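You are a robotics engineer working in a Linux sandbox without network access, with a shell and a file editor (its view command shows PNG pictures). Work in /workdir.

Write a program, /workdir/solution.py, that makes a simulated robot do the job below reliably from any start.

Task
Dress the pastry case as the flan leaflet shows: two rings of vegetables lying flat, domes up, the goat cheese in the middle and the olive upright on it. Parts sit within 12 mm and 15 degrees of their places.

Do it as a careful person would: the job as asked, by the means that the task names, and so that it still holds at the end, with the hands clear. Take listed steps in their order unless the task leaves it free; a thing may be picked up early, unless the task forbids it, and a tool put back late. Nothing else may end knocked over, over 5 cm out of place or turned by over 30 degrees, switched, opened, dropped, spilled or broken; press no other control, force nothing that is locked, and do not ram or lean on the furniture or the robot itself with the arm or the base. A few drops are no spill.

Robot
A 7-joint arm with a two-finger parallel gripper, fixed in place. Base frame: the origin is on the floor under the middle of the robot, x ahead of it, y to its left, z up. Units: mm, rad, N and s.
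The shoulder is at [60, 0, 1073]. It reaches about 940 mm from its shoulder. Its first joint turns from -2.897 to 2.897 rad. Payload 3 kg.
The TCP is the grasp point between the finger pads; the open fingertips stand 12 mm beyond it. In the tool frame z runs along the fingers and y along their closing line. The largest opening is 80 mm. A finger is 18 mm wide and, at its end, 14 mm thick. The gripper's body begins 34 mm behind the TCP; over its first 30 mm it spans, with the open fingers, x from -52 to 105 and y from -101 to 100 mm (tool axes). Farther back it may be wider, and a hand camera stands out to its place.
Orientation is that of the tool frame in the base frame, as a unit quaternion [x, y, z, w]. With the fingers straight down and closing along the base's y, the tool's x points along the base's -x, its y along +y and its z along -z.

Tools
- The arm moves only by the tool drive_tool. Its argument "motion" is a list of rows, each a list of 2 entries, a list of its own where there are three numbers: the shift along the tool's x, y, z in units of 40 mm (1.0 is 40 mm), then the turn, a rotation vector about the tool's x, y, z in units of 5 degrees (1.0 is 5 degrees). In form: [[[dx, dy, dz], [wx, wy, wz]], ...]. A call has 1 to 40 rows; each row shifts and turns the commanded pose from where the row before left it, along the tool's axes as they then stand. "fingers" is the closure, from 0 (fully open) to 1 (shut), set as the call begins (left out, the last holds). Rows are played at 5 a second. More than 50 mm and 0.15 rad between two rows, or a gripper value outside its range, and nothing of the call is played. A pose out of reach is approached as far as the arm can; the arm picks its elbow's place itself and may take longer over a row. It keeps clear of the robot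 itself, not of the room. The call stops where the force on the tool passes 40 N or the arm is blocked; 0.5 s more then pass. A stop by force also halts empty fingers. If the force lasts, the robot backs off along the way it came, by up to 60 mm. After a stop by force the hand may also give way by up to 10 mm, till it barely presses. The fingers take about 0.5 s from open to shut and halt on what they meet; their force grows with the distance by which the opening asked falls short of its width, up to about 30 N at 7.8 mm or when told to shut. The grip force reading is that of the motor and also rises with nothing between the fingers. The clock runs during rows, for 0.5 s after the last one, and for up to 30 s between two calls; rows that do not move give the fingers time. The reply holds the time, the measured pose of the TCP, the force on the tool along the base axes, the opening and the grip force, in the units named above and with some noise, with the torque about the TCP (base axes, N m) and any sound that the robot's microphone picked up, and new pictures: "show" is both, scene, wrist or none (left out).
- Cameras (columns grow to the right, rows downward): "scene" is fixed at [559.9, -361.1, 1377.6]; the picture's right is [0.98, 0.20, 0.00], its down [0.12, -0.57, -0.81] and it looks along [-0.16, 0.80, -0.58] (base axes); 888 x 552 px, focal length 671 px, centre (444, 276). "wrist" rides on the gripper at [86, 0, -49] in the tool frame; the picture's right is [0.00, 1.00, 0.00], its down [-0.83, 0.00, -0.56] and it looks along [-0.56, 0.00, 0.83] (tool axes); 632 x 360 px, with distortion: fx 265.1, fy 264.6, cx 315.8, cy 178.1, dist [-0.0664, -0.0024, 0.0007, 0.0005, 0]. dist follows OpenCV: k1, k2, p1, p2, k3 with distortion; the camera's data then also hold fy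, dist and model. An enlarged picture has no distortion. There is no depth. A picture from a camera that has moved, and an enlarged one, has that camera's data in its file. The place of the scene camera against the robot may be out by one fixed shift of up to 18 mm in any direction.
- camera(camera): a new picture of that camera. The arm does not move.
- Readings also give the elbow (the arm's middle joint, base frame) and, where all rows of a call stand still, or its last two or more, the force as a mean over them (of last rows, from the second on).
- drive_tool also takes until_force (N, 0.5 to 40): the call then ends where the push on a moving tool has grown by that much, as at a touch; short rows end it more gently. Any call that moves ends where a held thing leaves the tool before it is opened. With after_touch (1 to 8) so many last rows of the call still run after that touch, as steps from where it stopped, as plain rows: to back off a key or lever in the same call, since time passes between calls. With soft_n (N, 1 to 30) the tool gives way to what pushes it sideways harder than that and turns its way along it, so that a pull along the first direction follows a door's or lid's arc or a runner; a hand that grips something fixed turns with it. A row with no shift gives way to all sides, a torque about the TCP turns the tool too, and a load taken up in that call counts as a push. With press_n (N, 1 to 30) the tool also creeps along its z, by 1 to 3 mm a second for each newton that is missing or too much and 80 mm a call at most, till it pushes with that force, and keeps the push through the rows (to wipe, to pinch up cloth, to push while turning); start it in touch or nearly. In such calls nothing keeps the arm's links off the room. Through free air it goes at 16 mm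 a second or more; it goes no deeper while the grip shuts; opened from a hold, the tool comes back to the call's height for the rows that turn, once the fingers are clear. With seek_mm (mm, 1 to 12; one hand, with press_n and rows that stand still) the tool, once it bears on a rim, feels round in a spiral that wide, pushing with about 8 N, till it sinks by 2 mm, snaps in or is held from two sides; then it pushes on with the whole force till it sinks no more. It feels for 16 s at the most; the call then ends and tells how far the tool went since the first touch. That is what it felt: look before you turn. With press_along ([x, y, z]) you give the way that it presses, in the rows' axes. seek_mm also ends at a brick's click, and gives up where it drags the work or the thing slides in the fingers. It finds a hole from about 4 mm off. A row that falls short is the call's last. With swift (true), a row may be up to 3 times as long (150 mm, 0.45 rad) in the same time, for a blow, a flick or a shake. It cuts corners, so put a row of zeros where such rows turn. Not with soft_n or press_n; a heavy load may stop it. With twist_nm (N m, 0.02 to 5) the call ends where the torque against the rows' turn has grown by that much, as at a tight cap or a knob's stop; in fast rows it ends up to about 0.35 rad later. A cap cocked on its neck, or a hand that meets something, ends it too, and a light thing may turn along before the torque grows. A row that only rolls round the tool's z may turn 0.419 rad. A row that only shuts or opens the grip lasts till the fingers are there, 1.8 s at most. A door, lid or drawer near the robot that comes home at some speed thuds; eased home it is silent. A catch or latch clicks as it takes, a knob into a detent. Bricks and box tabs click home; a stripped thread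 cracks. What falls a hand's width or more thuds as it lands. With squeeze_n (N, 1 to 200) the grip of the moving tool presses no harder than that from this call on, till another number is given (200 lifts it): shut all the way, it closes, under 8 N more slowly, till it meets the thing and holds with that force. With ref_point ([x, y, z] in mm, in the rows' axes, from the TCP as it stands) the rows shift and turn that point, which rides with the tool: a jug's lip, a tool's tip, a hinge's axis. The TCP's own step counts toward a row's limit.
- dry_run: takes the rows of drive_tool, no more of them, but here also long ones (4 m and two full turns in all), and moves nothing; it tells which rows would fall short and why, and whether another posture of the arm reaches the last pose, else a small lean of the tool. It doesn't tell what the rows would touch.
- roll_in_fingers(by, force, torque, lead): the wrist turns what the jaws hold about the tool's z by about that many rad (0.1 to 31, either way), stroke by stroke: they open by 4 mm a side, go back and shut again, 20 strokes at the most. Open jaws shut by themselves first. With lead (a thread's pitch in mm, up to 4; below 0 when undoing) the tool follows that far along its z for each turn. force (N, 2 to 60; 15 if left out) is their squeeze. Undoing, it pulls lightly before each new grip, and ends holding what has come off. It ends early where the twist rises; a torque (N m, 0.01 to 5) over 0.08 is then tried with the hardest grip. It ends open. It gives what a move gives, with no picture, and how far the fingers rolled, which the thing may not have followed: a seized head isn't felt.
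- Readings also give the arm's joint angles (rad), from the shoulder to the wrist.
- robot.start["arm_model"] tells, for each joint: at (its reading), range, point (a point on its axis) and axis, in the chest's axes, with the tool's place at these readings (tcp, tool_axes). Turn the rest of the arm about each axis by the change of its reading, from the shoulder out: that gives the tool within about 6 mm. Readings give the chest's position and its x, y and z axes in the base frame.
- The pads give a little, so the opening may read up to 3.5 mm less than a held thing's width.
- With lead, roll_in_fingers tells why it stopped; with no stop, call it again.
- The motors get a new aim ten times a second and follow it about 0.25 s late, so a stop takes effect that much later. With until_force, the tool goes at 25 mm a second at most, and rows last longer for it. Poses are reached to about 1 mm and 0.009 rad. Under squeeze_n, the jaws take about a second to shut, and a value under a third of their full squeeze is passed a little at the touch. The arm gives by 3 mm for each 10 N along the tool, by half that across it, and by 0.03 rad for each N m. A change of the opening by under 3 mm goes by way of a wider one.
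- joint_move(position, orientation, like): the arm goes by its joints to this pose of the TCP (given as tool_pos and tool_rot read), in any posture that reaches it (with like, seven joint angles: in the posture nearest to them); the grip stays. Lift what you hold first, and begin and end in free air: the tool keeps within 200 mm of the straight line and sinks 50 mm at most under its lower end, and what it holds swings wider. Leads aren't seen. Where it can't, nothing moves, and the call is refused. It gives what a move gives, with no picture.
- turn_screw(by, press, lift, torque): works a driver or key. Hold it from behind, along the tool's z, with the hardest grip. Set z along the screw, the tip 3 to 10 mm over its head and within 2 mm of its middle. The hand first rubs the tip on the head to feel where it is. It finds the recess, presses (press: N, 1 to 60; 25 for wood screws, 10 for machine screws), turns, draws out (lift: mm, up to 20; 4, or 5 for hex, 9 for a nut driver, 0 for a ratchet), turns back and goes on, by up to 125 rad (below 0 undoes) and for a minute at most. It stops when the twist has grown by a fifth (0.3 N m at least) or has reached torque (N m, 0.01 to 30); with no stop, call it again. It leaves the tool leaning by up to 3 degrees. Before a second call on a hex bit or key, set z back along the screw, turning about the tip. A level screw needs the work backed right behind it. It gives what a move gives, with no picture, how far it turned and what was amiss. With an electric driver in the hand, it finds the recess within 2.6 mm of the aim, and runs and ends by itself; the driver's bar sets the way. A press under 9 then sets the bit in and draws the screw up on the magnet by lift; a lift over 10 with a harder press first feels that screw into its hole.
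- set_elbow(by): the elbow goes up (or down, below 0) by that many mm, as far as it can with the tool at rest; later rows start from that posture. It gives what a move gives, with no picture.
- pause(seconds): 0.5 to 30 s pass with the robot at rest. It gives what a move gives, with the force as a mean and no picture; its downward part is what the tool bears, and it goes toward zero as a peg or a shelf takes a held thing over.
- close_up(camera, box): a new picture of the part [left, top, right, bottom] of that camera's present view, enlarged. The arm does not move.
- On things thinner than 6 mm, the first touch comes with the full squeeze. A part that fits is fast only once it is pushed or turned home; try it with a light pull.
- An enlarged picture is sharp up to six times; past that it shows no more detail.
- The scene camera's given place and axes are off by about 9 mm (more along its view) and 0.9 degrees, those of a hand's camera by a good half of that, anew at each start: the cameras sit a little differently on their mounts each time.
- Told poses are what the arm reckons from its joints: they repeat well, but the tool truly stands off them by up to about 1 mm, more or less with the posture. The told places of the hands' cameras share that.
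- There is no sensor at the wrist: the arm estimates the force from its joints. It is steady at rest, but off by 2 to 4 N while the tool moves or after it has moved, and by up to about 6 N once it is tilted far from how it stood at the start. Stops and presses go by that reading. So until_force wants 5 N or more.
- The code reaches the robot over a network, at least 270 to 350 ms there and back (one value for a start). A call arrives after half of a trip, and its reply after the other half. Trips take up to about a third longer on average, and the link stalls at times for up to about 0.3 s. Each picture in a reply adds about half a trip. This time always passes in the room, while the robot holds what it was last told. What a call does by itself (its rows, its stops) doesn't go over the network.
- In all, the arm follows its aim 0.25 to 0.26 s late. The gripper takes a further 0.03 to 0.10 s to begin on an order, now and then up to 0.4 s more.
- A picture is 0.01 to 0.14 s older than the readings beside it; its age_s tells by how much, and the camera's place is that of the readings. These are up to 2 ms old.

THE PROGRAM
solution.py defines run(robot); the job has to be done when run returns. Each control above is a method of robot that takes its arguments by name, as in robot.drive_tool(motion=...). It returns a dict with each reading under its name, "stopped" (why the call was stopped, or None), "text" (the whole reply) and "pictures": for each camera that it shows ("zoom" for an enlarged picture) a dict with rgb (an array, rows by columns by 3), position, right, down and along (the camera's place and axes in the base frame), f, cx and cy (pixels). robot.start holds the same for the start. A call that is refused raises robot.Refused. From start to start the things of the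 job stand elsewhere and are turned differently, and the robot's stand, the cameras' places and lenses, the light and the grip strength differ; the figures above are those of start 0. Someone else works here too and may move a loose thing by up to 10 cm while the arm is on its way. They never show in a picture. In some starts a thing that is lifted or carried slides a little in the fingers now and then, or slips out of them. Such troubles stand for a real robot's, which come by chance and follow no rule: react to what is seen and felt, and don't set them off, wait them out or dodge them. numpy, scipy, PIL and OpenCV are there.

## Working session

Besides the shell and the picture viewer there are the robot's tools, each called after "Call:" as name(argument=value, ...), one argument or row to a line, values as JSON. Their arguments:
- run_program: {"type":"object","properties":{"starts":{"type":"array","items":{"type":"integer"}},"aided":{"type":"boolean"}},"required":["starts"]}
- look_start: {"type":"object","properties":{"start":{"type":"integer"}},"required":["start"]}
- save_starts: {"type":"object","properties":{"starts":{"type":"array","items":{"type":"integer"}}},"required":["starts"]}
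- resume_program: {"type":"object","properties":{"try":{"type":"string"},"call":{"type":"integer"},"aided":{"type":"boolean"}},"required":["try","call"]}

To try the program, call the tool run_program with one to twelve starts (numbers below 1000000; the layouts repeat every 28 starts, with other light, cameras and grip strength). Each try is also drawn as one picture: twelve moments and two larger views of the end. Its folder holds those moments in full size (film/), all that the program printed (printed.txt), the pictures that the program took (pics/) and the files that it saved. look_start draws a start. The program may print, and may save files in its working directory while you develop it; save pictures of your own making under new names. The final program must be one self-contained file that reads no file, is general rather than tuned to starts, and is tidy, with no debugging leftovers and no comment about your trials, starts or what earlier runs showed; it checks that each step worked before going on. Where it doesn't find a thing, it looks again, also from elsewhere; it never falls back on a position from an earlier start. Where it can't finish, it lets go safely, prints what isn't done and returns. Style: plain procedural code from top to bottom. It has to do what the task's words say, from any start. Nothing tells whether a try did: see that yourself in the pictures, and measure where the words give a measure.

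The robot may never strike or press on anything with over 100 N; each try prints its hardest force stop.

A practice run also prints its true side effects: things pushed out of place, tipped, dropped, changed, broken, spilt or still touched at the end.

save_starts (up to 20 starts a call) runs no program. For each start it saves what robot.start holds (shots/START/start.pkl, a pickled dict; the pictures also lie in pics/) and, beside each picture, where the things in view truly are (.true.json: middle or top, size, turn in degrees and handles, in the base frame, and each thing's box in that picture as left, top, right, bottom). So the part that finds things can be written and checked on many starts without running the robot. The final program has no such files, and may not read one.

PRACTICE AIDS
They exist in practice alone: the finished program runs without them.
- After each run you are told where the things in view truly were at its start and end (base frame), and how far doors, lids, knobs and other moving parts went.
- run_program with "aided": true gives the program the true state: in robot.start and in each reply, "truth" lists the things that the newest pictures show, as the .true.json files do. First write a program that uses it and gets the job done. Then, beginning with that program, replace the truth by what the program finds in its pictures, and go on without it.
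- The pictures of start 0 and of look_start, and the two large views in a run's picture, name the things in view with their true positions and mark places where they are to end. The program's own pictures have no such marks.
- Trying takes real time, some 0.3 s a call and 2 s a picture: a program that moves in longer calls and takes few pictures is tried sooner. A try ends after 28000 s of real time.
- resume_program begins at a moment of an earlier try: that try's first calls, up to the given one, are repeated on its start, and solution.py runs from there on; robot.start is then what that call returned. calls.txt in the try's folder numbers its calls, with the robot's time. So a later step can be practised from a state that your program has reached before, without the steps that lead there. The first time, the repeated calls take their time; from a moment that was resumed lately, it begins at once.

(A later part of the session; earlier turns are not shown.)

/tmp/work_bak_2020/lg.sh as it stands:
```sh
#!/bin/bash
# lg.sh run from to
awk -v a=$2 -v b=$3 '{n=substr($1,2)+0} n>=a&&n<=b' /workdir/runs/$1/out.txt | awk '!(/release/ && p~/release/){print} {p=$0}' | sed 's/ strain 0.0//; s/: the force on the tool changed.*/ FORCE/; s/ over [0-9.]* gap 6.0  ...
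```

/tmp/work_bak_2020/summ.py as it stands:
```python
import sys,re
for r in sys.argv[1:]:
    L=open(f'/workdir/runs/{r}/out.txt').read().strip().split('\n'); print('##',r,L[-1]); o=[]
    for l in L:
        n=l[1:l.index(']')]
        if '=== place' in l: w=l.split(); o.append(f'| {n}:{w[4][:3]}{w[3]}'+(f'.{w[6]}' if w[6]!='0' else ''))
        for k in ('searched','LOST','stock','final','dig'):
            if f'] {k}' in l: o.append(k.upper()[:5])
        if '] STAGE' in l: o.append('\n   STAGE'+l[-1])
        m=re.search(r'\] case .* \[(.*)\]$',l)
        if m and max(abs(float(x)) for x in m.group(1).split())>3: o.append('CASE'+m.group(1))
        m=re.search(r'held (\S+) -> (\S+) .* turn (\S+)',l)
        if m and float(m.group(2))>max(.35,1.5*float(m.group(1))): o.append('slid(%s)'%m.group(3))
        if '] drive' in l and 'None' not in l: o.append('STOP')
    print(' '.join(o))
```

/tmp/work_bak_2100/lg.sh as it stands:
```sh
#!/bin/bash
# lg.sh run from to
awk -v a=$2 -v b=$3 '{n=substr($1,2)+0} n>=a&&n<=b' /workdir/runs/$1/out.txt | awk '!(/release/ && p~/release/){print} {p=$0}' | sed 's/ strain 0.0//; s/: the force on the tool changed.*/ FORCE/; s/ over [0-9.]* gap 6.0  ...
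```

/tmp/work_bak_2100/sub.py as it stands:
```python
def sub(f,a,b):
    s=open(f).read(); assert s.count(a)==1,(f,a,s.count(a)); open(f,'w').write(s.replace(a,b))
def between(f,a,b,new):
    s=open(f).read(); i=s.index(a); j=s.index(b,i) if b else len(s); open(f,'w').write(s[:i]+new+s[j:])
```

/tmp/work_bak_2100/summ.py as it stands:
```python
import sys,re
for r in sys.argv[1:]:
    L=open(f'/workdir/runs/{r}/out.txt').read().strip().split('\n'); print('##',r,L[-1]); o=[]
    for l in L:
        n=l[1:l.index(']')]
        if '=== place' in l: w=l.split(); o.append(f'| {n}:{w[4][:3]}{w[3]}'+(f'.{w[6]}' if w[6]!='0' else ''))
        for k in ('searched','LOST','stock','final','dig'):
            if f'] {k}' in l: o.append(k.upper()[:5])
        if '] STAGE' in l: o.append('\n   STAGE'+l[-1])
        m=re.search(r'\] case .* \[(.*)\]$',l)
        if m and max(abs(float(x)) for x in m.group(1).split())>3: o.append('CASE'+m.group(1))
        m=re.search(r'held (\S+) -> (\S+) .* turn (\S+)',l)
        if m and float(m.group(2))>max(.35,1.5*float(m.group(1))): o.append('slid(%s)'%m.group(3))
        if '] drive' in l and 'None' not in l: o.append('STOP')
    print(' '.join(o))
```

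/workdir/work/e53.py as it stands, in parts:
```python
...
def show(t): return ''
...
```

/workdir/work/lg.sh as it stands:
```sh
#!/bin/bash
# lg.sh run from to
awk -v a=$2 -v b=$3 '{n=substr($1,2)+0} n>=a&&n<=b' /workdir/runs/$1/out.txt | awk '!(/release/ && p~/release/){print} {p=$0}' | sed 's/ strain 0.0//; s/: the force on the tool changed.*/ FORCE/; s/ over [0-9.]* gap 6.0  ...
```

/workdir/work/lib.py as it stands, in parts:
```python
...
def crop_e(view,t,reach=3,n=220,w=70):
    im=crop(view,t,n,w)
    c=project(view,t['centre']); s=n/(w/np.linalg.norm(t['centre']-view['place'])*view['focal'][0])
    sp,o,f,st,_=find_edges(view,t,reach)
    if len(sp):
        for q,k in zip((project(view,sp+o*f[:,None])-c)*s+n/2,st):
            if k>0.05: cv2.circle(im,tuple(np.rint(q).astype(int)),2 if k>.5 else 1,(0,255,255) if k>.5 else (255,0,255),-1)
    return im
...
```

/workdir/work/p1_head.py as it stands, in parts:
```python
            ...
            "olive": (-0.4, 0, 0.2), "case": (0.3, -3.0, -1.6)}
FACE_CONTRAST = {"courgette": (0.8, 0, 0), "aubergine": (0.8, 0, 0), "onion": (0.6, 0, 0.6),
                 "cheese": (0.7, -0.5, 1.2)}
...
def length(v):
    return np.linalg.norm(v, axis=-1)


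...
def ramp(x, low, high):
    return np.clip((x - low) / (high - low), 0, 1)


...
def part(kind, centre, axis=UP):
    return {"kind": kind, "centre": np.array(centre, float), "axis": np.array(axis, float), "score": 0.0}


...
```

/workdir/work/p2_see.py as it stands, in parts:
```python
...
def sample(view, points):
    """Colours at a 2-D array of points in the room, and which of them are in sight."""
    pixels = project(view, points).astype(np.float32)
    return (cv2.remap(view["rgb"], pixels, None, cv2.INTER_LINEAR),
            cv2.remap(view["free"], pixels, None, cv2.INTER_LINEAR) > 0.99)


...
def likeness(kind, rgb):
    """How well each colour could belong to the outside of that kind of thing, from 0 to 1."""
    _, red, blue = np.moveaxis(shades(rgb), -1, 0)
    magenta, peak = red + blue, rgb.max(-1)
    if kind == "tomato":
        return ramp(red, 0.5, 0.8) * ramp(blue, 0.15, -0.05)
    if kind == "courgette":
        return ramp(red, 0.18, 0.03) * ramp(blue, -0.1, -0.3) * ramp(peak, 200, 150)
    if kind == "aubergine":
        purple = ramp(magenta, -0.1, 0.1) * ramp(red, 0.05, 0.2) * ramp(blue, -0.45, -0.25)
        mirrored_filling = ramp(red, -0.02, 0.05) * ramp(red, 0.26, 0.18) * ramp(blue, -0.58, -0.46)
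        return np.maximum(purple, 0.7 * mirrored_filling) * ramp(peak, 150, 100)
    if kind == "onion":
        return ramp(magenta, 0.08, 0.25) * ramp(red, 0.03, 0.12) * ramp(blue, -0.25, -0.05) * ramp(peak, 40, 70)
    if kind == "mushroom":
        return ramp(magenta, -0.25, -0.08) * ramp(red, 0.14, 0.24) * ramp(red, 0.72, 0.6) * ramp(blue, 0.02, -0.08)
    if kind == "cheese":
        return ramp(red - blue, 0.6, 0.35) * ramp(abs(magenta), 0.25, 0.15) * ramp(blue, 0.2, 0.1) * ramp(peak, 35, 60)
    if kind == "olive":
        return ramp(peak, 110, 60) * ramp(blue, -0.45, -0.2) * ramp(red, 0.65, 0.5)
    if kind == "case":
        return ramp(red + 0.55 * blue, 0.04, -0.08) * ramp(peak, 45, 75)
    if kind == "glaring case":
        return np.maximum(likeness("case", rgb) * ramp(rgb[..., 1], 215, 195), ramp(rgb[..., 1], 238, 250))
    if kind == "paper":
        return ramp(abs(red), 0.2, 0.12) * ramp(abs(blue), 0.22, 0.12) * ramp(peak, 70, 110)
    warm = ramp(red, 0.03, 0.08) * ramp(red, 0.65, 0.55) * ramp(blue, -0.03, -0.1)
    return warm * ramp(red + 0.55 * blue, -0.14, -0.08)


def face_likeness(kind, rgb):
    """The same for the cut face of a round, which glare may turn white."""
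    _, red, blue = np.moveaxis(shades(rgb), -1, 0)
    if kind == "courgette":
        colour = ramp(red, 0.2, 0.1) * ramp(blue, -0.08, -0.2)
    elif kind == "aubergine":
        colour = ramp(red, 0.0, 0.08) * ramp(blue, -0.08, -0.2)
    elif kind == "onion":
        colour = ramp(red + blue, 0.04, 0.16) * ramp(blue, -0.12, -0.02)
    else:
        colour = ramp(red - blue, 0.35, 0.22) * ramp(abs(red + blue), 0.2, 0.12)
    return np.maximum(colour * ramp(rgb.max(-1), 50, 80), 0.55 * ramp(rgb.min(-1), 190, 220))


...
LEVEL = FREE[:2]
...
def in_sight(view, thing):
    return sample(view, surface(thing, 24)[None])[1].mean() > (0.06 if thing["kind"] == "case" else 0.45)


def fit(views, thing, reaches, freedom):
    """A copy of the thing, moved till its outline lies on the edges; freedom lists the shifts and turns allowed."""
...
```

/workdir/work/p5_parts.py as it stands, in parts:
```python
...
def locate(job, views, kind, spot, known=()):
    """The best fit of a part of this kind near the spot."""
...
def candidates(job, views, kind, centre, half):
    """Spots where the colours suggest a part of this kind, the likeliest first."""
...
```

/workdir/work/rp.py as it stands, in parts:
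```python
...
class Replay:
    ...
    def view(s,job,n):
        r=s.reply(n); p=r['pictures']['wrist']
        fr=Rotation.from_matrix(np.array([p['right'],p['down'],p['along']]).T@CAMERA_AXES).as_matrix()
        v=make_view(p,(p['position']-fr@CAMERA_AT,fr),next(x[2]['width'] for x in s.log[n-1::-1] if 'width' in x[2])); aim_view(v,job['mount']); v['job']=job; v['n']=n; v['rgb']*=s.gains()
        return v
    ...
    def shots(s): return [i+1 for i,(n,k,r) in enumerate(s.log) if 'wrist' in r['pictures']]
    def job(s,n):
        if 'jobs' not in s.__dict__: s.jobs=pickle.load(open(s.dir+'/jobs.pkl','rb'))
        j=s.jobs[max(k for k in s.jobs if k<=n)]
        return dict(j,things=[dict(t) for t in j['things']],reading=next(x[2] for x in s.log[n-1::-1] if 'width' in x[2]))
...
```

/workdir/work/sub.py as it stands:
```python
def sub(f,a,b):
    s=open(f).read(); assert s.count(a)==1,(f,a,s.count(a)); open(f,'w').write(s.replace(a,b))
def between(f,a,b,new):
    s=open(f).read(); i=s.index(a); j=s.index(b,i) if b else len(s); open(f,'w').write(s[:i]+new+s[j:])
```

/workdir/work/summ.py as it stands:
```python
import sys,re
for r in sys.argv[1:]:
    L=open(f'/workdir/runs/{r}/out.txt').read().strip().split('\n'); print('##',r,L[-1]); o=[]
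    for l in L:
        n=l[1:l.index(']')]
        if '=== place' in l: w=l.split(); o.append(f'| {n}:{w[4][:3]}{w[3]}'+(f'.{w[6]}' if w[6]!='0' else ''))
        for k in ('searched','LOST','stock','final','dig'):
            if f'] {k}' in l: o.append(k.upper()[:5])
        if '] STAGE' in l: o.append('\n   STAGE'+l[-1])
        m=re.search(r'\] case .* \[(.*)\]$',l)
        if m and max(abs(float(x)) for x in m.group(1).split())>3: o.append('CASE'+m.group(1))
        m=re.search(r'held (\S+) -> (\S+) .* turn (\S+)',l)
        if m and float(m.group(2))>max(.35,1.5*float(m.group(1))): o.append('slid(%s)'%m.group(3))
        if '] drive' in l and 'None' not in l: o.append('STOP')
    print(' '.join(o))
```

```bash
cd /workdir/work; cp -r /workdir/work /tmp/work_bak_0440; python summ.py $(cd ../runs; ls -d 026*) | sed -E 's/\| [0-9]+:[a-z]+[0-9]+ //g; s/slid\(-?[0-3]\)//g' | cut -c1-1200; for r in ../runs/026*; do echo $(basename $r) $(grep -E '\] (mount)' $r/out.txt | tail -1) $(grep -E '\] calibrate 4' $r/out.txt | awk '{print $4,$5}'); done; ./lg.sh 026_start170 0 60 200
```

```text
## 026_start170 [968] cpu 868.748984367
STOCK STOCK  STOCK | 286:aub8.1 STOCK | 311:aub8.2 STOCK | 334:aub8.3 STOCK | 361:aub8.4 STOCK | 386:aub8.5 STOCK | 407:aub10.1 STOCK | 432:aub9.1 STOCK | 453:aub10.2 STOCK | 474:aub10.3 STOCK | 499:aub10.4 STOCK | 524:aub10.5 STOCK | 545:aub10.6 STOCK | 570:aub10.7 STOCK | 595:aub10.8 STOCK | 616:aub11.1 STOCK | 641:aub9.2 STOCK | 662:aub10.9 STOCK | 687:aub10.10  STOP  | 718:aub10.11 STOCK FINAL | 747:aub11.2     slid(4)  FINAL
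## 026_start198 [422] cpu 152.183360416
STOCK STOCK | 207:aub9.1    FINAL
## 026_start200 [484] cpu 152.807383779
STOCK STOCK   STOP LOST SEARC | 190:cou7.1  STOP LOST SEARC | 301:oni12.1 | 455:oli19.1 FINAL
## 026_start209 [423] cpu 141.49380965900002
STOCK STOCK         FINAL
## 026_start229 [440] cpu 171.319369153
STOCK STOCK   FINAL
## 026_start230 [546] cpu 195.661969449
STOCK STOCK STOP LOST SEARC | 205:aub8.1   STOP LOST SEARC | 398:mus17.1 | 460:oli19.1  | 492:oli19.2 | 496:oli19.3 STOCK | 517:oli19.4 FINAL
## 026_start233 [516] cpu 202.089132429
STOCK STOCK slid(8) STOP LOST SEARC | 172:cou6.1   STOP LOST SEARC | 301:oni12.1    STOP LOST SEARC | 440:mus15.1  STOP LOST SEARC | 463:che18.1  FINAL
## 026_start261 [466] cpu 160.07764953100002
STOCK STOCK     STOP LOST SEARC | 300:oni13.1   STOP LOST SEARC | 381:mus16.1  FINAL
## 026_start285 [444] cpu 151.41033407999998
STOCK STOCK slid(7)     STOP STOP | 355:mus16.1  FINAL
## 026_start310 [428] cpu 152.945461881
STOCK STOCK   FINAL
## 026_start312 [452] cpu 160.294084839
STOCK STOCK        | 421:oli19.1  FINAL
## 026_start93 [510] cpu 187.909574965
STOCK STOCK     STOP LOST SEARC | 288:aub11.1  | 308:aub11.2 | 326:oni12.1  STOP LOST SEARC | 403:mus15.1 FINAL
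026_start170 [39] mount [-2.8 7. 8.9] [ 7.1 5.5 -3.9] [771.3] 121 121
026_start198 [39] mount [-4.6 -3.6 17.7] [-2.6 -2.8 1.5] [771.6] 125 125
026_start200 [39] mount [ 1.1 1.3 -4.1] [-8.4 -3.8 -1.4] [771.3] 124 124
026_start209 [38] mount [-0. 3.5 -6.6] [-2. 1.8 -0.1] [771.4] 124 124
026_start229 [39] mount [ 2.1 0. -3. ] [-7.9 2.1 10.5] [771.1] 117 117
026_start230 [39] mount [-0.7 -4.4 -7.6] [-3.9 10.9 1.4] [771.2] 128 128
026_start233 [39] mount [-6.6 2.8 -7.8] [9.2 2.4 2.9] [771.3] 135 135
026_start261 [39] mount [-1.3 -0.1 -6.9] [-9.2 -0.9 -0.4] [771.4] 135 135
026_start285 [39] mount [-3.6 7.1 -5.3] [2.1 6.8 1.2] [771.5] 127 127
026_start310 [39] mount [-2.4 -1.1 7.5] [2. 3.4 3.6] [771.4] 120 120
026_start312 [39] mount [-1.8 -4.8 3.5] [ 4.3 -2.2 7.9] [771.6] 107 107
026_start93 [39] mount [ 0.1 1.5 -3.6] [-17.5 -6. 1.9] [771.7] 119 119
[9] table cas(505,378,795.0|0|0.58) [507.7 378.5 769. ] [856.5 330. ] -45.19 0.031 leaflet 0.90
[10] drive 8 [-0.9 -1.  -1.8] None
[21] calibrate 32 129 129 [-2.9  6.8  9.9] [771.5]
[21] calibrate 12 129 129 [-3.   6.6  9.3] [771.4]
[21] calibrate 5 121 121 [-3.   6.6  9.5] [771.4]
[21] calibrate 4 121 121 [-3.   6.6  9.5] [771.4]
[21] mount [-3.   6.6  9.5] [ 5.7  5.7 -1.8] [771.4]
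[21] table cas(509,382,788.4|0|0.81) [511.3 381.8 762.4] [856.5 330. ] -44.88 0.035 leaflet 0.93
[39] stock aub(766,406,758.9|0|0.61) aub(827,122,770.9|0|0.60) che(801,238,770.4|0|1.20) cou(239,401,765.4|23|0.86) cou(225,503,770.9|0|0.74) cou(385,656,770.9|0|0.70) cou(336,615,770.9|0|0.63) mus(34
[39] mount [-2.8  7.   8.9] [ 7.1  5.5 -3.9] [771.3]
[39] table cas(510,382,788.3|0|0.81) [510.7 381.7 762.3] [858. 327.] -45.17 0.037 leaflet 0.93
[39] stock aub(766,406,758.8|0|0.82) aub(828,122,770.8|0|0.67) che(801,238,770.3|0|1.22) cou(239,401,765.9|23|0.87) cou(224,503,770.8|0|0.78) cou(336,615,770.8|0|0.77) cou(384,656,770.8|0|0.75) mus(33
[41] case cas(508,382,788.3|0|0.48) [-1.5  0.8  0. ]
[43] case cas(510,381,788.3|0|0.68) [ 0.3 -0.4  0. ]
[43] in case 1 | 18
[43] === place 0 tomato try 0 clock 116.0
[43] grip tom(556,611,760.7|0|0.86) cost -2.4 yaw 60 lean 8
[45] grip tom(556,611,760.7|0|0.86) cost -3.4 yaw 60 lean 8
[47] grip tom(556,612,760.7|0|0.84) cost -4.0 yaw 60 lean 8
[51] shut 37.1 3.0 [1.0, -0.5, 1.7]
[53] held 0.56 -> 0.55 [-0.1 -0.   6. ] [ 0.3 -0.   1.1] turn 4
[53] release cost -12.1 gap 5.0 room 3.0 miss 0.0 lift 0.0 flat -8 slant 0 yaw 120 lean 8
[55] held 0.51 -> 0.56 [-0.1 -0.   6. ] [-0.1  0.  -0.5] turn -3
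[56] down [-0.9  0.1 -0.4] [1.6, -0.9, 1.4] 37.1
```

View /workdir/runs/026_start170/film.png

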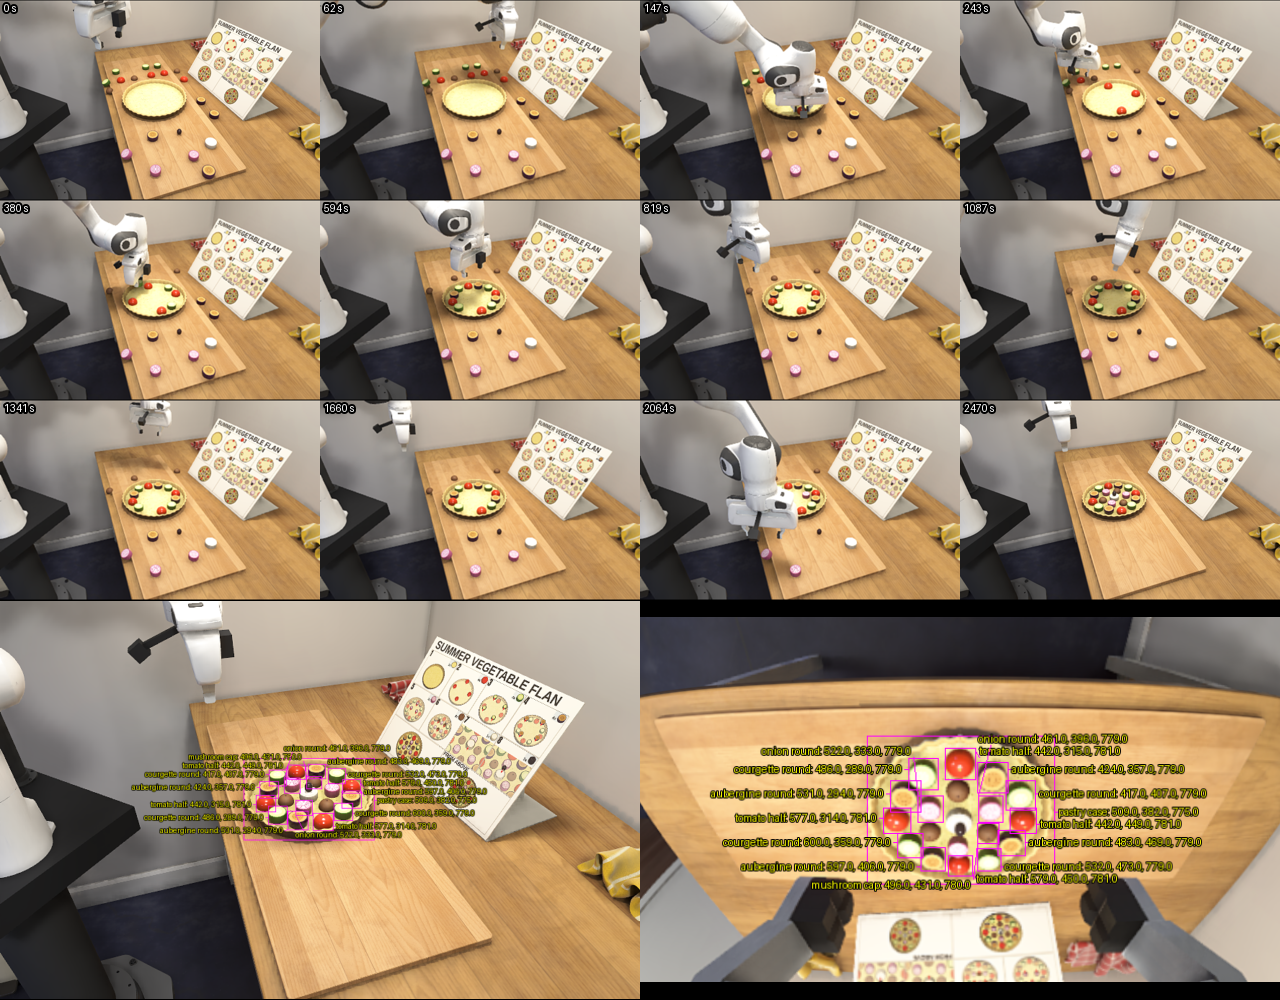

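```bash
cd /workdir/work && grep -E '\] (stock|in case|=== place)' ../runs/026_start170/out.txt | awk '{n=substr($1,2)+0} n>=39&&n<=800' | sed -E 's/ (che|cou|mus|oli|oni|tom)\([^)]*\)//g' | cut -c1-170 | awk 'NR<4||NR>18' | head -90
```

```text
[39] stock aub(766,406,758.9|0|0.61) aub(827,122,770.9|0|0.60)
[39] stock aub(766,406,758.8|0|0.82) aub(828,122,770.8|0|0.67)
[43] in case 1 | 18
[197] in case 3 | 18
[197] === place 8 aubergine try 0 clock 431.6
[215] in case 1 | 19
[215] === place 9 aubergine try 0 clock 476.2
[237] in case 3 | aub(484,469,779.8|0|0.49) 19
[237] === place 10 aubergine try 0 clock 521.7
[261] in case 4 | 19
[261] === place 11 aubergine try 0 clock 575.8
[268] in case 3 | aub(484,469,779.8|0|0.51) 19
[286] stock aub(483,469,779.8|0|0.85)
[286] === place 8 aubergine try 1 clock 637.0
[293] in case 3 | 18
[311] stock
[311] === place 8 aubergine try 2 clock 699.2
[316] in case 2 | 17
[334] stock aub(483,470,779.8|0|0.81)
[334] === place 8 aubergine try 3 clock 752.7
[343] in case 3 | aub(484,469,779.8|0|0.54) 18
[361] stock aub(424,358,779.8|0|0.81) aub(484,470,779.8|0|0.74)
[361] === place 8 aubergine try 4 clock 821.8
[368] in case 3 | 18
[386] stock aub(484,470,779.8|0|0.53)
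[386] === place 8 aubergine try 5 clock 885.8
[389] in case 1 | 18
[407] stock aub(598,406,779.8|0|0.80) aub(483,469,779.8|0|0.64)
[407] === place 10 aubergine try 1 clock 937.7
[414] in case 3 | 18
[432] stock aub(597,406,779.8|0|0.84)
[432] === place 9 aubergine try 1 clock 1006.5
[435] in case 1 | 18
[453] stock aub(597,406,779.8|0|0.71) aub(484,469,779.8|0|0.49)
[453] === place 10 aubergine try 2 clock 1065.2
[456] in case 1 | 18
[474] stock aub(484,470,779.8|0|0.84) aub(597,406,779.8|0|0.66)
[474] === place 10 aubergine try 3 clock 1119.0
[481] in case 3 | 18
[499] stock aub(484,470,779.8|0|0.77) aub(598,407,779.8|0|0.76)
[499] === place 10 aubergine try 4 clock 1186.1
[506] in case 3 | 19
[524] stock aub(597,406,779.8|0|0.64) aub(484,470,779.8|0|0.50)
[524] === place 10 aubergine try 5 clock 1245.0
[527] in case 1 | 18
[545] stock aub(598,407,779.8|0|0.80) aub(484,470,779.8|0|0.68)
[545] === place 10 aubergine try 6 clock 1298.2
[552] in case 3 | 18
[570] stock aub(597,406,779.8|0|0.77) aub(483,470,779.8|0|0.65)
[570] === place 10 aubergine try 7 clock 1362.0
[577] in case 3 | 19
[595] stock aub(598,406,779.8|0|0.62) aub(484,469,779.8|0|0.34)
[595] === place 10 aubergine try 8 clock 1427.0
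[598] in case 1 | 19
[616] stock aub(597,406,779.8|0|0.65) aub(484,470,779.8|0|0.65) aub(425,358,779.8|0|0.30)
[616] === place 11 aubergine try 1 clock 1490.5
[623] in case 3 | 19
[641] stock aub(597,406,779.8|0|0.61)
[641] === place 9 aubergine try 2 clock 1571.6
[644] in case 1 | 18
[662] stock aub(484,470,779.8|0|0.78) aub(597,406,779.8|0|0.66)
[662] === place 10 aubergine try 9 clock 1637.7
[669] in case 3 | 18
[687] stock aub(484,470,779.8|0|0.74) aub(598,406,779.8|0|0.67) aub(609,180,770.8|0|0.63)
[687] === place 10 aubergine try 10 clock 1711.8
[718] in case 4 | 19
[718] === place 10 aubergine try 11 clock 1796.5
[721] in case 1 | 19
[739] stock aub(597,407,779.8|0|0.83) aub(483,470,779.8|0|0.71) aub(250,484,770.8|0|0.58)
[747] in case 4 | 20
[747] === place 11 aubergine try 2 clock 1884.0
[771] in case 3 | 20
[771] === place 12 onion try 0 clock 1950.4
[793] in case 4 | 19
```

```bash
cd /workdir/work && cat e19.py; cat > e75.py <<'E'
from rp import *
R=Replay('026_start170'); job=R.job(43); S=[n for n in R.shots() if n<=39]
vs=[R.view(job,n) for n in S]
ims=[]
for p in ((608,180,770.8),(689,472,758.8),(827,122,770.8),(766,407,758.8)):
    t=part('aubergine',p); f=fit(vs,t,[4,3,2],LEVEL); print(show(f),[show(locate(job,vs,'aubergine',np.array(p,float)))])
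    near=sorted((v for v in vs if in_sight(v,t)),key=lambda v:length(v['place']-t['centre']))[:6]
    ims.append(np.hstack([crop_e(v,fit([v],f,[2],LEVEL*.01),n=210) for v in near]+[np.zeros((210,210,3),'u1')]*(6-len(near))))
b=job['board']; print(candidates(job,vs,'aubergine',b['centre']+35*b['axes'][1],b['half']+[130,100]).round())
cv2.imwrite('t.png',np.vstack(ims))
E
rm -f t.png; python e75.py
```

```text
# full stock on the nine recorded surveys against truth
from rp import *
import sys
for s in S1[int(sys.argv[1])::2]:
    job,vs,T=stage1(s); t0=time.process_time()
    take_full_stock(job,[v for v in vs if v['tag']!='high'][-9:])
    pickle.dump(job['things'],open(f'things{s}.pkl','wb'))
    err=[]
    for t in T:
        k=kind_of(t)
        if k in(None,'case'): continue
        n=nearest(job,k,np.array(t['centre']),15); err.append(99 if n is None else length(n['centre']-t['centre']))
    print(s,len(job['things']),'cpu %.0f'%(time.process_time()-t0),'err max %.1f mean %.1f'%(max(err),np.mean(err)),' '.join('%s %.2f-%.2f'%(k[:3],min(x),max(x)) for k in COUNT for x in [[t['score'] for t in job['things'] if t['kind']==k] or [0]]), [int(np.degrees(tilt(t))) for t in job['things'] if tilt(t)>.01])
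aub(608,179,770.8|0|0.32) ['aub(608,179,770.8|0|0.32)']
aub(690,472,758.8|0|0.46) ['aub(690,472,758.8|0|0.47)']
aub(828,122,770.8|0|0.63) ['aub(828,122,770.8|0|0.63)']
aub(766,406,758.8|0|0.65) ['aub(766,406,758.8|0|0.58)']
[[812. 129. 772.]
 [208. 362. 760.]
 [753. 398. 760.]
 [678. 459. 760.]
 [310. 274. 760.]
 [341. 228. 760.]
 [685. 240. 772.]
 [597. 189. 772.]
 [390. 193. 760.]
 [168. 420. 760.]
 [495.  96. 760.]
 [541.  61. 760.]
 [ 77. 494. 760.]]
```

View /workdir/work/t.png

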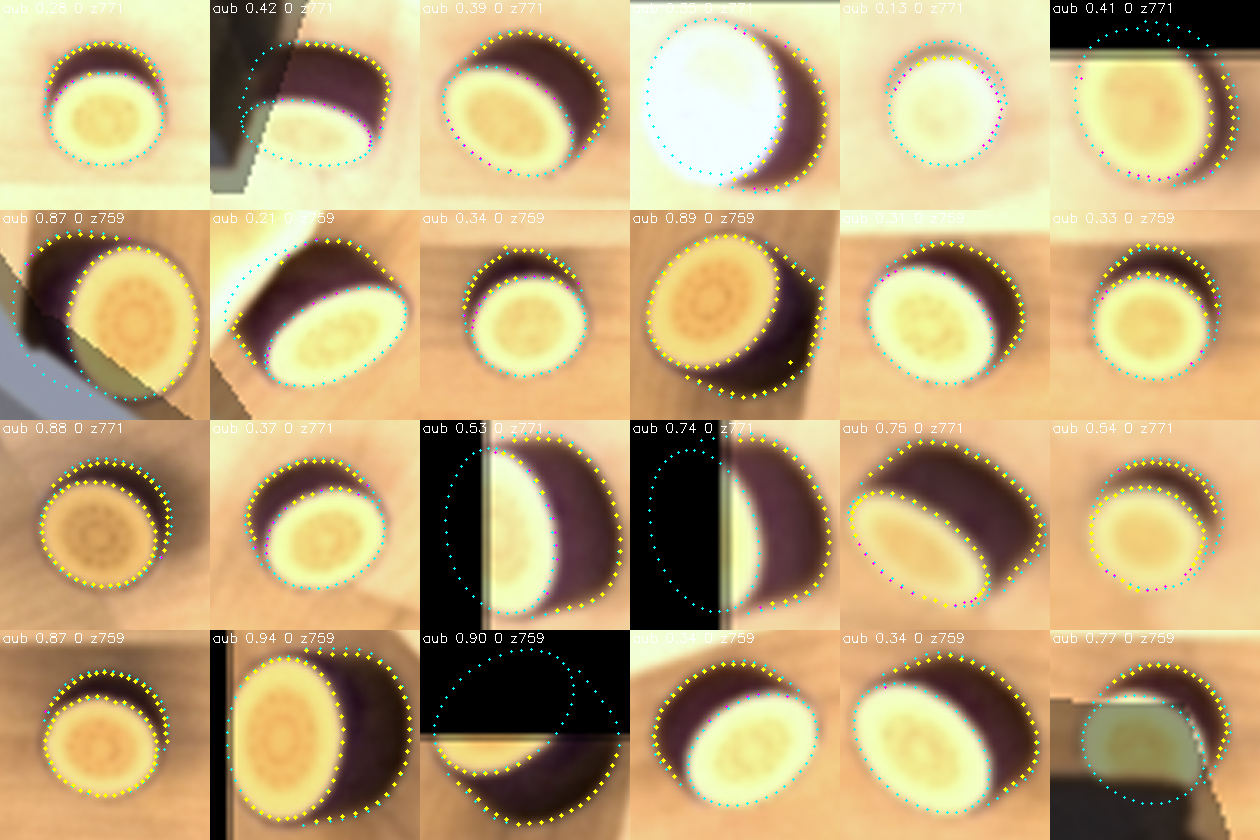

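```bash
cd /workdir/work && cat e63.py; cat > e76.py <<'E'
# single-view scores of every kind at the true final places, and cross-kind scores
from rp import *
import sys,collections
for run in sys.argv[1:]:
    R=Replay(run); N=len(R.log); job=R.job(N); R.g=job['gains']; ks=sorted(R.jobs)
    final=[t for t in job['things']]
    own=collections.defaultdict(list); cross=collections.defaultdict(list)
    S=R.shots(); S=[n for n in S if n>20][::max(1,len(S)//70)]
    for n in S:
        j=R.job(max(n,ks[0])); v=R.view(j,n)
        if v['width']<70: continue
        k2=[k for k in ks if k>n]
        nxt=R.jobs[k2[0]]['things'] if k2 else j['things']
        for t in j['things']:
            if not any(o['kind']==t['kind'] and length(o['centre']-t['centre'])<3 for o in nxt) and t['kind']!='aubergine': continue
            if not in_sight(v,t) or length(v['place']-t['centre'])>400: continue
            own[t['kind']].append(fit([v],t,[4,2.5,2],LEVEL)['score'])
            if t['kind'] in('courgette','onion','cheese'): cross[t['kind'][:3]+'>aub'].append(fit([v],dict(t,kind='aubergine'),[4,2.5,2],LEVEL)['score'])
            if t['kind']=='aubergine': cross['aub>cou'].append(fit([v],dict(t,kind='courgette'),[4,2.5,2],LEVEL)['score'])
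    print(run,' '.join('%s %s'%(k[:3],np.percentile(x,[10,25,50]).round(2)) for k,x in sorted(own.items())))
    print('    ',' '.join('%s %s'%(k,np.percentile(x,[50,90]).round(2)) for k,x in sorted(cross.items())),flush=True)
E
(python e76.py 026_start170 026_start198 > o1.txt 2>&1 & python e76.py 026_start310 026_start229 > o2.txt 2>&1; wait); cat o1.txt o2.txt
python - <<'E'
from sub import *
sub('p2_see.py','''        colour = ramp(red, 0.0, 0.08) * ramp(blue, -0.08, -0.2)
''','''        colour = np.maximum(ramp(red, 0.0, 0.08), ramp(rgb[..., 1], 215, 245)) * ramp(blue, -0.08, -0.2)
''')
E
echo AFTER; (python e76.py 026_start170 026_start198 > o1.txt 2>&1 & python e76.py 026_start310 026_start229 > o2.txt 2>&1; wait); cat o1.txt o2.txt; rm -f t.png; python e75.py | head -4
```

```text
# replay of every approach and every case check in the logged runs
from rp import *
import sys,re,json
def truth(layout):
    T={}
    for s in os.listdir('/workdir/shots'):
        if int(s)%28==layout:
            for f in glob.glob(f'/workdir/shots/{s}/pics/*.true.json'):
                d=json.load(open(f))
                for t in (d if isinstance(d,list) else d['things']): T[tuple(t['centre'])]=t
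    return [t for t in T.values() if kind_of(t) not in (None,'case')]
runs=sorted(os.path.basename(d) for p in sys.argv[2:] for d in glob.glob('/workdir/runs/'+p))[int(sys.argv[1])::2]
for run in runs:
    R=Replay(run); T=truth(int(run.split('start')[1])%28); L=open(R.dir+'/out.txt').read().split('STAGE')[0].strip().split('\n')
    N=[int(l[1:l.index(']')]) for l in L]; shots=R.shots(); t0=time.process_time(); cnt=0; errs=[]
    P=[i for i,l in enumerate(L) if '=== place' in l]+[len(L)-1]
    for i,j in zip(P,P[1:]):
        job=R.job(N[i]); R.g=job.get('gains',None) if 'gains' in job else R.gains()
        m=re.search(r'grip (\w+)\(([-\d]+),([-\d]+),([\d.]+)',L[i+1]); shut=[N[k] for k in range(i,j) if '] shut' in L[k]]
        if not m or not shut: continue
        kind=L[i].split()[4]; spot=np.array([float(x) for x in m.groups()[1:]])
        if kind[:3]!=m.group(1): continue
        V=[R.view(job,n) for n in shots if N[i]<n<shut[0]]
        if len(V)>4: continue
        first=min(2,len(V))
        for k in range(first,len(V)+1):
            take_stock(job,V[:k],spot,(75,75)); t=nearest(job,kind,spot,25)
            if t is None: break
        tr=[x for x in T if kind_of(x)==kind and length(np.array(x['centre'])-spot)<12]
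        cnt+=1
        if t is None: print(' ',run,N[i],kind,'LOST at view',k)
        elif tr and L[i].split()[6]=='0':
            e=length(t['centre']-tr[0]['centre']); errs.append(e)
            if e>4 or abs(np.degrees(tilt(t))-tr[0]['tilt'])>10: print(' ',run,N[i],show(t),'true',tr[0]['centre'],tr[0]['tilt'])
        if len(job['things'])!=20: print(' ',run,N[i],'count',len(job['things']),{k:tally(job['things'],k) for k in COUNT if tally(job['things'],k)!=COUNT[k]})
        # the check after setting down
        down=[N[k] for k in range(i,j) if '] down' in L[k]]; inc=[N[k] for k in range(i,j) if '] in case' in L[k]]
        if len(down)==1 and inc and t is not None and j!=len(L)-1:
            after=R.job(N[j]); V=[R.view(after,n) for n in shots if down[0]<n<=inc[-1]]; old=list(after['things'])
            take_stock(after,V,after['case']['centre'],(135,135))
            odd=[x for x in after['things'] if in_case(after,x['centre']) and (tilt(x)>.01 or not nearest({'things':old},x['kind'],x['centre'],3))]
            if odd or len(after['things'])!=len(old): print(' ',run,N[j],'case',len(old),len(after['things']),*map(show,odd))
    print(run,cnt,'err mean %.1f max %.1f'%(np.mean(errs),np.max(errs)),'%.0fs'%(time.process_time()-t0),flush=True)
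026_start170 aub [0.15 0.22 0.33] che [1.19 1.28 1.34] cou [0.38 0.47 0.55] mus [0.84 0.9  0.96] oli [0.38 0.44 0.54] oni [0.64 0.72 0.82] tom [0.76 0.83 0.92]
     aub>cou [0.3  0.39] che>aub [0.16 0.2 ] cou>aub [0.18 0.3 ] oni>aub [0.16 0.27]
026_start198 aub [0.7  0.81 0.87] che [1.17 1.22 1.39] cou [0.81 0.88 0.92] mus [0.68 0.88 0.94] oli [0.68 0.8  0.9 ] oni [0.52 0.73 0.87] tom [0.83 0.88 0.95]
     aub>cou [0.01 0.17] che>aub [0.25 0.39] cou>aub [0.01 0.06] oni>aub [0.18 0.22]
026_start310 aub [0.75 0.86 0.9 ] che [0.91 1.2  1.35] cou [0.84 0.9  0.94] mus [0.69 0.91 0.96] oli [0.67 0.81 0.89] oni [0.56 0.71 0.83] tom [0.85 0.91 0.95]
     aub>cou [0.06 0.4 ] che>aub [0.22 0.44] cou>aub [0.02 0.15] oni>aub [0.16 0.31]
026_start229 aub [0.4  0.61 0.81] che [1.05 1.26 1.34] cou [0.57 0.76 0.88] mus [0.62 0.8  0.93] oli [0.68 0.85 0.9 ] oni [0.5  0.65 0.82] tom [0.87 0.91 0.94]
     aub>cou [0.34 0.49] che>aub [0.15 0.35] cou>aub [0.08 0.34] oni>aub [0.17 0.27]
AFTER
026_start170 aub [0.39 0.57 0.71] che [1.19 1.28 1.34] cou [0.38 0.47 0.55] mus [0.84 0.9  0.96] oli [0.38 0.44 0.54] oni [0.64 0.72 0.82] tom [0.76 0.83 0.92]
     aub>cou [0.3  0.39] che>aub [0.16 0.2 ] cou>aub [0.26 0.42] oni>aub [0.16 0.27]
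026_start198 aub [0.7  0.81 0.87] che [1.17 1.22 1.39] cou [0.81 0.88 0.92] mus [0.68 0.88 0.94] oli [0.68 0.8  0.9 ] oni [0.52 0.73 0.87] tom [0.83 0.88 0.95]
     aub>cou [0.01 0.17] che>aub [0.25 0.39] cou>aub [0.02 0.37] oni>aub [0.18 0.22]
026_start310 aub [0.75 0.86 0.9 ] che [0.91 1.2  1.35] cou [0.84 0.9  0.94] mus [0.69 0.91 0.96] oli [0.67 0.81 0.89] oni [0.56 0.71 0.83] tom [0.85 0.91 0.95]
     aub>cou [0.06 0.4 ] che>aub [0.22 0.44] cou>aub [0.42 0.56] oni>aub [0.16 0.31]
026_start229 aub [0.73 0.8  0.86] che [1.05 1.26 1.34] cou [0.57 0.76 0.88] mus [0.62 0.8  0.93] oli [0.68 0.85 0.9 ] oni [0.5  0.65 0.82] tom [0.87 0.91 0.94]
     aub>cou [0.34 0.49] che>aub [0.15 0.35] cou>aub [0.39 0.54] oni>aub [0.17 0.27]
aub(608,179,770.8|0|0.56) ['aub(608,179,770.8|0|0.56)']
aub(690,472,758.8|0|0.81) ['aub(690,472,758.8|0|0.81)']
aub(828,122,770.8|0|0.78) ['aub(828,122,770.8|0|0.78)']
aub(766,407,758.8|0|0.88) ['aub(766,407,758.8|0|0.86)']
```

```bash
cd /workdir/work && cat > e77.py <<'E'
from rp import *
R=Replay('026_start170'); ims=[]
for n0,rng,kind,k in ((43,(9,43),'courgette',1),(43,(9,43),'olive',0),(499,(476,499),'courgette',0),(499,(476,499),'aubergine',0),(499,(476,499),'olive',0)):
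    job=R.job(n0); R.g=job['gains']; vs=[R.view(job,n) for n in R.shots() if rng[0]<n<=rng[1]]
    t=[x for x in job['things'] if x['kind']==kind][k]
    near=sorted((v for v in vs if in_sight(v,t)),key=lambda v:length(v['place']-t['centre']))[:6]
    ims.append(np.hstack([crop_e(v,fit([v],t,[3,2],LEVEL),n=200,w=40 if kind=='olive' else 65) for v in near]+[np.zeros((200,200,3),'u1')]*(6-len(near))))
    if kind=='olive':
        for v in near: print(sample(v,t['centre'][None,None]+np.array([[[0,0,0],[3,0,0],[0,3,0],[-3,-3,0]]]))[0][0].round().tolist())
cv2.imwrite('t.png',np.vstack(ims))
E
rm -f t.png; python e77.py
```

```text
[[123.0, 107.0, 115.0], [116.0, 97.0, 103.0], [176.0, 162.0, 174.0], [86.0, 63.0, 69.0]]
[[113.0, 103.0, 108.0], [98.0, 85.0, 90.0], [67.0, 52.0, 52.0], [71.0, 54.0, 58.0]]
[[101.0, 75.0, 84.0], [141.0, 123.0, 133.0], [120.0, 99.0, 106.0], [87.0, 58.0, 54.0]]
[[63.0, 48.0, 47.0], [65.0, 51.0, 50.0], [62.0, 47.0, 41.0], [62.0, 47.0, 45.0]]
[[75.0, 49.0, 42.0], [77.0, 52.0, 46.0], [75.0, 49.0, 42.0], [72.0, 45.0, 35.0]]
[[92.0, 65.0, 65.0], [108.0, 85.0, 89.0], [87.0, 61.0, 58.0], [84.0, 56.0, 54.0]]
[[110.0, 96.0, 104.0], [76.0, 58.0, 60.0], [124.0, 111.0, 119.0], [70.0, 49.0, 52.0]]
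[[78.0, 55.0, 52.0], [85.0, 63.0, 63.0], [84.0, 58.0, 54.0], [80.0, 53.0, 50.0]]
[[92.0, 67.0, 73.0], [106.0, 83.0, 86.0], [100.0, 76.0, 82.0], [80.0, 53.0, 50.0]]
[[82.0, 58.0, 57.0], [99.0, 78.0, 80.0], [82.0, 57.0, 54.0], [77.0, 52.0, 50.0]]
[[82.0, 55.0, 50.0], [83.0, 57.0, 52.0], [80.0, 53.0, 45.0], [77.0, 51.0, 41.0]]
[[81.0, 55.0, 60.0], [102.0, 80.0, 90.0], [82.0, 57.0, 60.0], [73.0, 45.0, 41.0]]
```

View /workdir/work/t.png

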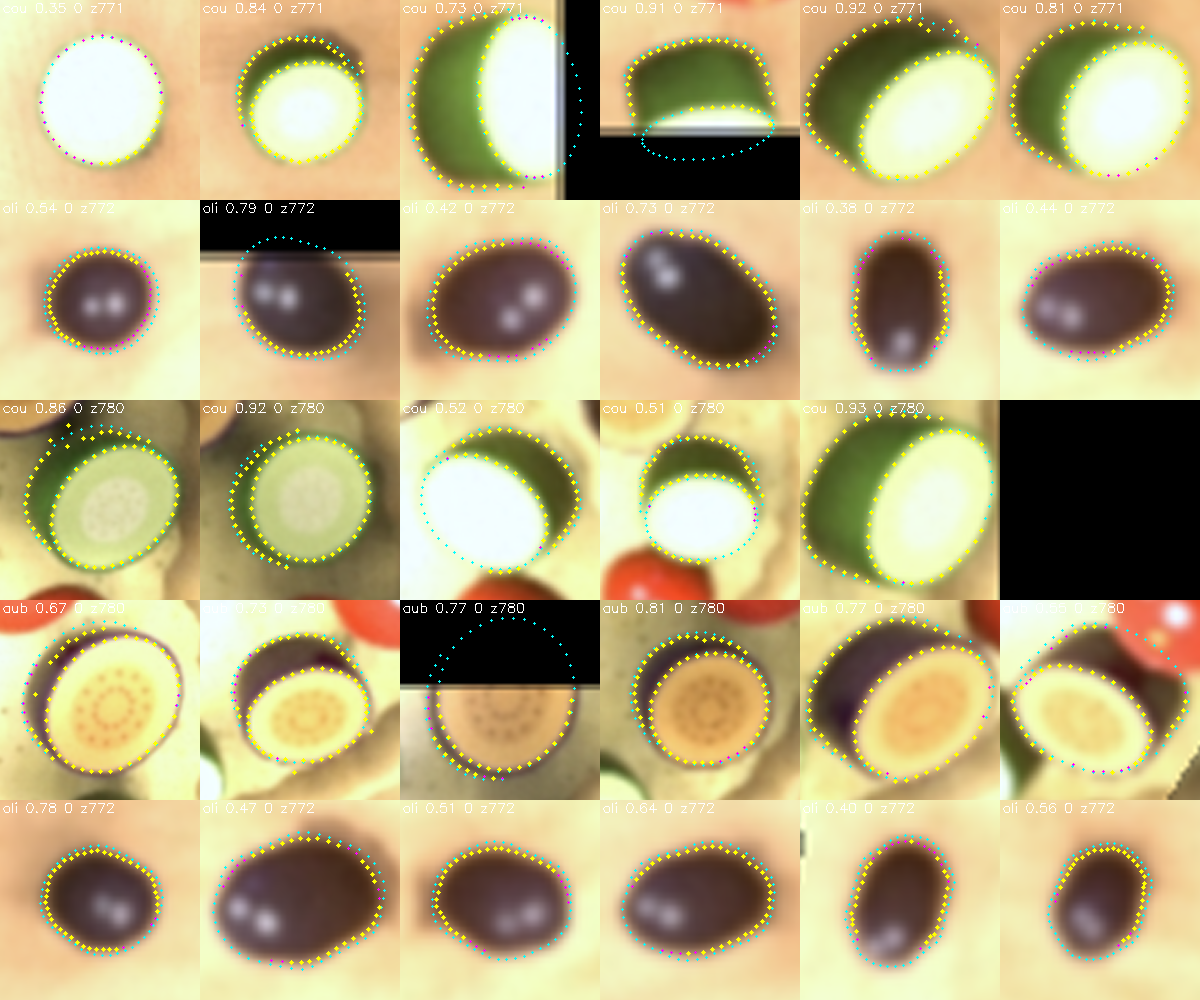

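```bash
cd /workdir/work && (python e19.py 0 > o1.txt 2>&1 & python e19.py 1 > o2.txt 2>&1; wait); sort -n o1.txt o2.txt | cut -c1-170
python - <<'E'
from sub import *
sub('p2_see.py','ramp(peak, 110, 60) * ramp(blue, -0.45, -0.2)','ramp(peak, 125, 75) * ramp(blue, -0.45, -0.2)')
sub('p1_head.py','FACE_CONTRAST = {"courgette": (0.8, 0, 0),','FACE_CONTRAST = {"courgette": (0.8, -0.4, 0.4),')
E
echo AFTER; (python e19.py 0 > o1.txt 2>&1 & python e19.py 1 > o2.txt 2>&1; wait); sort -n o1.txt o2.txt | cut -c1-170;  (python e76.py 026_start170 026_start198 026_start285 > o1.txt 2>&1 & python e76.py 026_start310 026_start229 026_start233 > o2.txt 2>&1; wait); cat o1.txt o2.txt
```

```text
0 20 cpu 20 err max 2.8 mean 2.3 tom 0.91-0.98 cou 0.94-0.95 aub 0.84-0.91 oni 0.73-0.88 mus 0.93-0.98 che 1.28-1.28 oli 0.83-0.83 [30, 29, 30]
3 20 cpu 23 err max 2.1 mean 1.6 tom 0.88-0.99 cou 0.91-0.93 aub 0.74-0.87 oni 0.86-0.91 mus 0.95-0.97 che 1.41-1.41 oli 0.83-0.83 [25, 21, 30]
4 20 cpu 19 err max 1.6 mean 1.2 tom 0.93-0.97 cou 0.86-0.94 aub 0.77-0.82 oni 0.84-0.91 mus 0.96-0.97 che 1.37-1.37 oli 0.84-0.84 [33]
6 19 cpu 19 err max 99.0 mean 7.2 tom 0.93-0.96 cou 0.91-0.94 aub 0.82-0.87 oni 0.76-0.80 mus 0.95-0.97 che 1.41-1.41 oli 0.93-0.93 [89, 17, 26, 23]
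8 20 cpu 20 err max 1.6 mean 0.9 tom 0.89-0.94 cou 0.93-0.95 aub 0.84-0.96 oni 0.83-0.89 mus 0.87-0.96 che 1.52-1.52 oli 0.86-0.86 [25, 25, 17, 25]
9 20 cpu 21 err max 1.8 mean 1.3 tom 0.93-0.98 cou 0.82-0.92 aub 0.79-0.87 oni 0.85-0.91 mus 0.97-0.98 che 1.45-1.45 oli 0.93-0.93 [18, 24]
10 20 cpu 20 err max 2.1 mean 1.7 tom 0.92-0.97 cou 0.88-0.96 aub 0.84-0.89 oni 0.82-0.88 mus 0.95-0.98 che 1.28-1.28 oli 0.84-0.84 [24, 28, 19]
12 20 cpu 16 err max 2.5 mean 1.7 tom 0.88-0.97 cou 0.91-0.94 aub 0.83-0.93 oni 0.84-0.86 mus 0.82-0.98 che 1.56-1.56 oli 0.93-0.93 [22, 23]
13 20 cpu 19 err max 1.4 mean 1.1 tom 0.87-0.97 cou 0.94-0.94 aub 0.83-0.91 oni 0.86-0.90 mus 0.95-0.99 che 1.52-1.52 oli 0.91-0.91 [34]
AFTER
0 20 cpu 18 err max 2.8 mean 2.3 tom 0.91-0.98 cou 0.94-0.95 aub 0.84-0.91 oni 0.73-0.88 mus 0.93-0.98 che 1.28-1.28 oli 0.88-0.88 [30, 29, 30]
3 20 cpu 24 err max 2.1 mean 1.6 tom 0.88-0.99 cou 0.91-0.93 aub 0.74-0.87 oni 0.86-0.91 mus 0.95-0.97 che 1.41-1.41 oli 0.88-0.88 [25, 21, 30]
4 20 cpu 21 err max 1.6 mean 1.2 tom 0.93-0.97 cou 0.86-0.94 aub 0.77-0.82 oni 0.84-0.91 mus 0.96-0.97 che 1.37-1.37 oli 0.84-0.84 [33]
6 19 cpu 22 err max 99.0 mean 7.2 tom 0.93-0.96 cou 0.91-0.94 aub 0.82-0.87 oni 0.76-0.80 mus 0.95-0.97 che 1.41-1.41 oli 0.95-0.95 [89, 17, 26, 23]
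8 20 cpu 20 err max 1.6 mean 0.9 tom 0.89-0.94 cou 0.93-0.95 aub 0.84-0.96 oni 0.83-0.89 mus 0.87-0.96 che 1.52-1.52 oli 0.86-0.86 [25, 25, 17, 25]
9 20 cpu 24 err max 1.8 mean 1.3 tom 0.93-0.98 cou 0.82-0.93 aub 0.79-0.87 oni 0.85-0.91 mus 0.97-0.98 che 1.45-1.45 oli 0.93-0.93 [18, 24]
10 20 cpu 20 err max 2.1 mean 1.7 tom 0.92-0.97 cou 0.89-0.96 aub 0.84-0.89 oni 0.82-0.88 mus 0.95-0.98 che 1.28-1.28 oli 0.84-0.84 [24, 28, 19]
12 20 cpu 19 err max 2.5 mean 1.7 tom 0.88-0.97 cou 0.91-0.94 aub 0.83-0.93 oni 0.84-0.86 mus 0.82-0.98 che 1.56-1.56 oli 0.96-0.96 [22, 23]
13 20 cpu 19 err max 1.4 mean 1.1 tom 0.87-0.97 cou 0.94-0.94 aub 0.83-0.91 oni 0.86-0.90 mus 0.95-0.99 che 1.52-1.52 oli 0.93-0.93 [34]
026_start170 aub [0.39 0.57 0.71] che [1.19 1.28 1.34] cou [0.42 0.53 0.63] mus [0.84 0.9  0.96] oli [0.66 0.72 0.73] oni [0.64 0.72 0.82] tom [0.76 0.83 0.92]
     aub>cou [0.32 0.41] che>aub [0.16 0.2 ] cou>aub [0.26 0.42] oni>aub [0.16 0.27]
026_start198 aub [0.7  0.81 0.87] che [1.17 1.22 1.39] cou [0.82 0.88 0.92] mus [0.68 0.88 0.94] oli [0.68 0.8  0.9 ] oni [0.52 0.73 0.87] tom [0.83 0.88 0.95]
     aub>cou [0.01 0.17] che>aub [0.25 0.39] cou>aub [0.02 0.37] oni>aub [0.18 0.22]
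026_start285 aub [0.7  0.79 0.86] che [1.   1.26 1.32] cou [0.82 0.87 0.92] mus [0.61 0.79 0.91] oli [0.72 0.78 0.93] oni [0.52 0.68 0.83] tom [0.87 0.9  0.94]
     aub>cou [0.   0.09] che>aub [0.12 0.24] cou>aub [0.01 0.18] oni>aub [0.18 0.27]
026_start310 aub [0.75 0.86 0.9 ] che [0.91 1.2  1.35] cou [0.85 0.9  0.94] mus [0.69 0.91 0.96] oli [0.68 0.83 0.91] oni [0.56 0.71 0.83] tom [0.85 0.91 0.95]
     aub>cou [0.06 0.4 ] che>aub [0.22 0.44] cou>aub [0.42 0.56] oni>aub [0.16 0.31]
026_start229 aub [0.73 0.8  0.86] che [1.05 1.26 1.34] cou [0.64 0.81 0.89] mus [0.62 0.8  0.93] oli [0.68 0.86 0.95] oni [0.5  0.65 0.82] tom [0.87 0.91 0.94]
     aub>cou [0.32 0.5 ] che>aub [0.15 0.35] cou>aub [0.39 0.54] oni>aub [0.17 0.27]
026_start233 aub [0.77 0.83 0.87] che [1.08 1.29 1.52] cou [0.82 0.89 0.92] mus [0.88 0.94 0.97] oli [0.72 0.78 0.9 ] oni [0.72 0.84 0.9 ] tom [0.86 0.9  0.94]
     aub>cou [0.02 0.11] che>aub [0.35 0.41] cou>aub [0.01 0.44] oni>aub [0.19 0.27]
```

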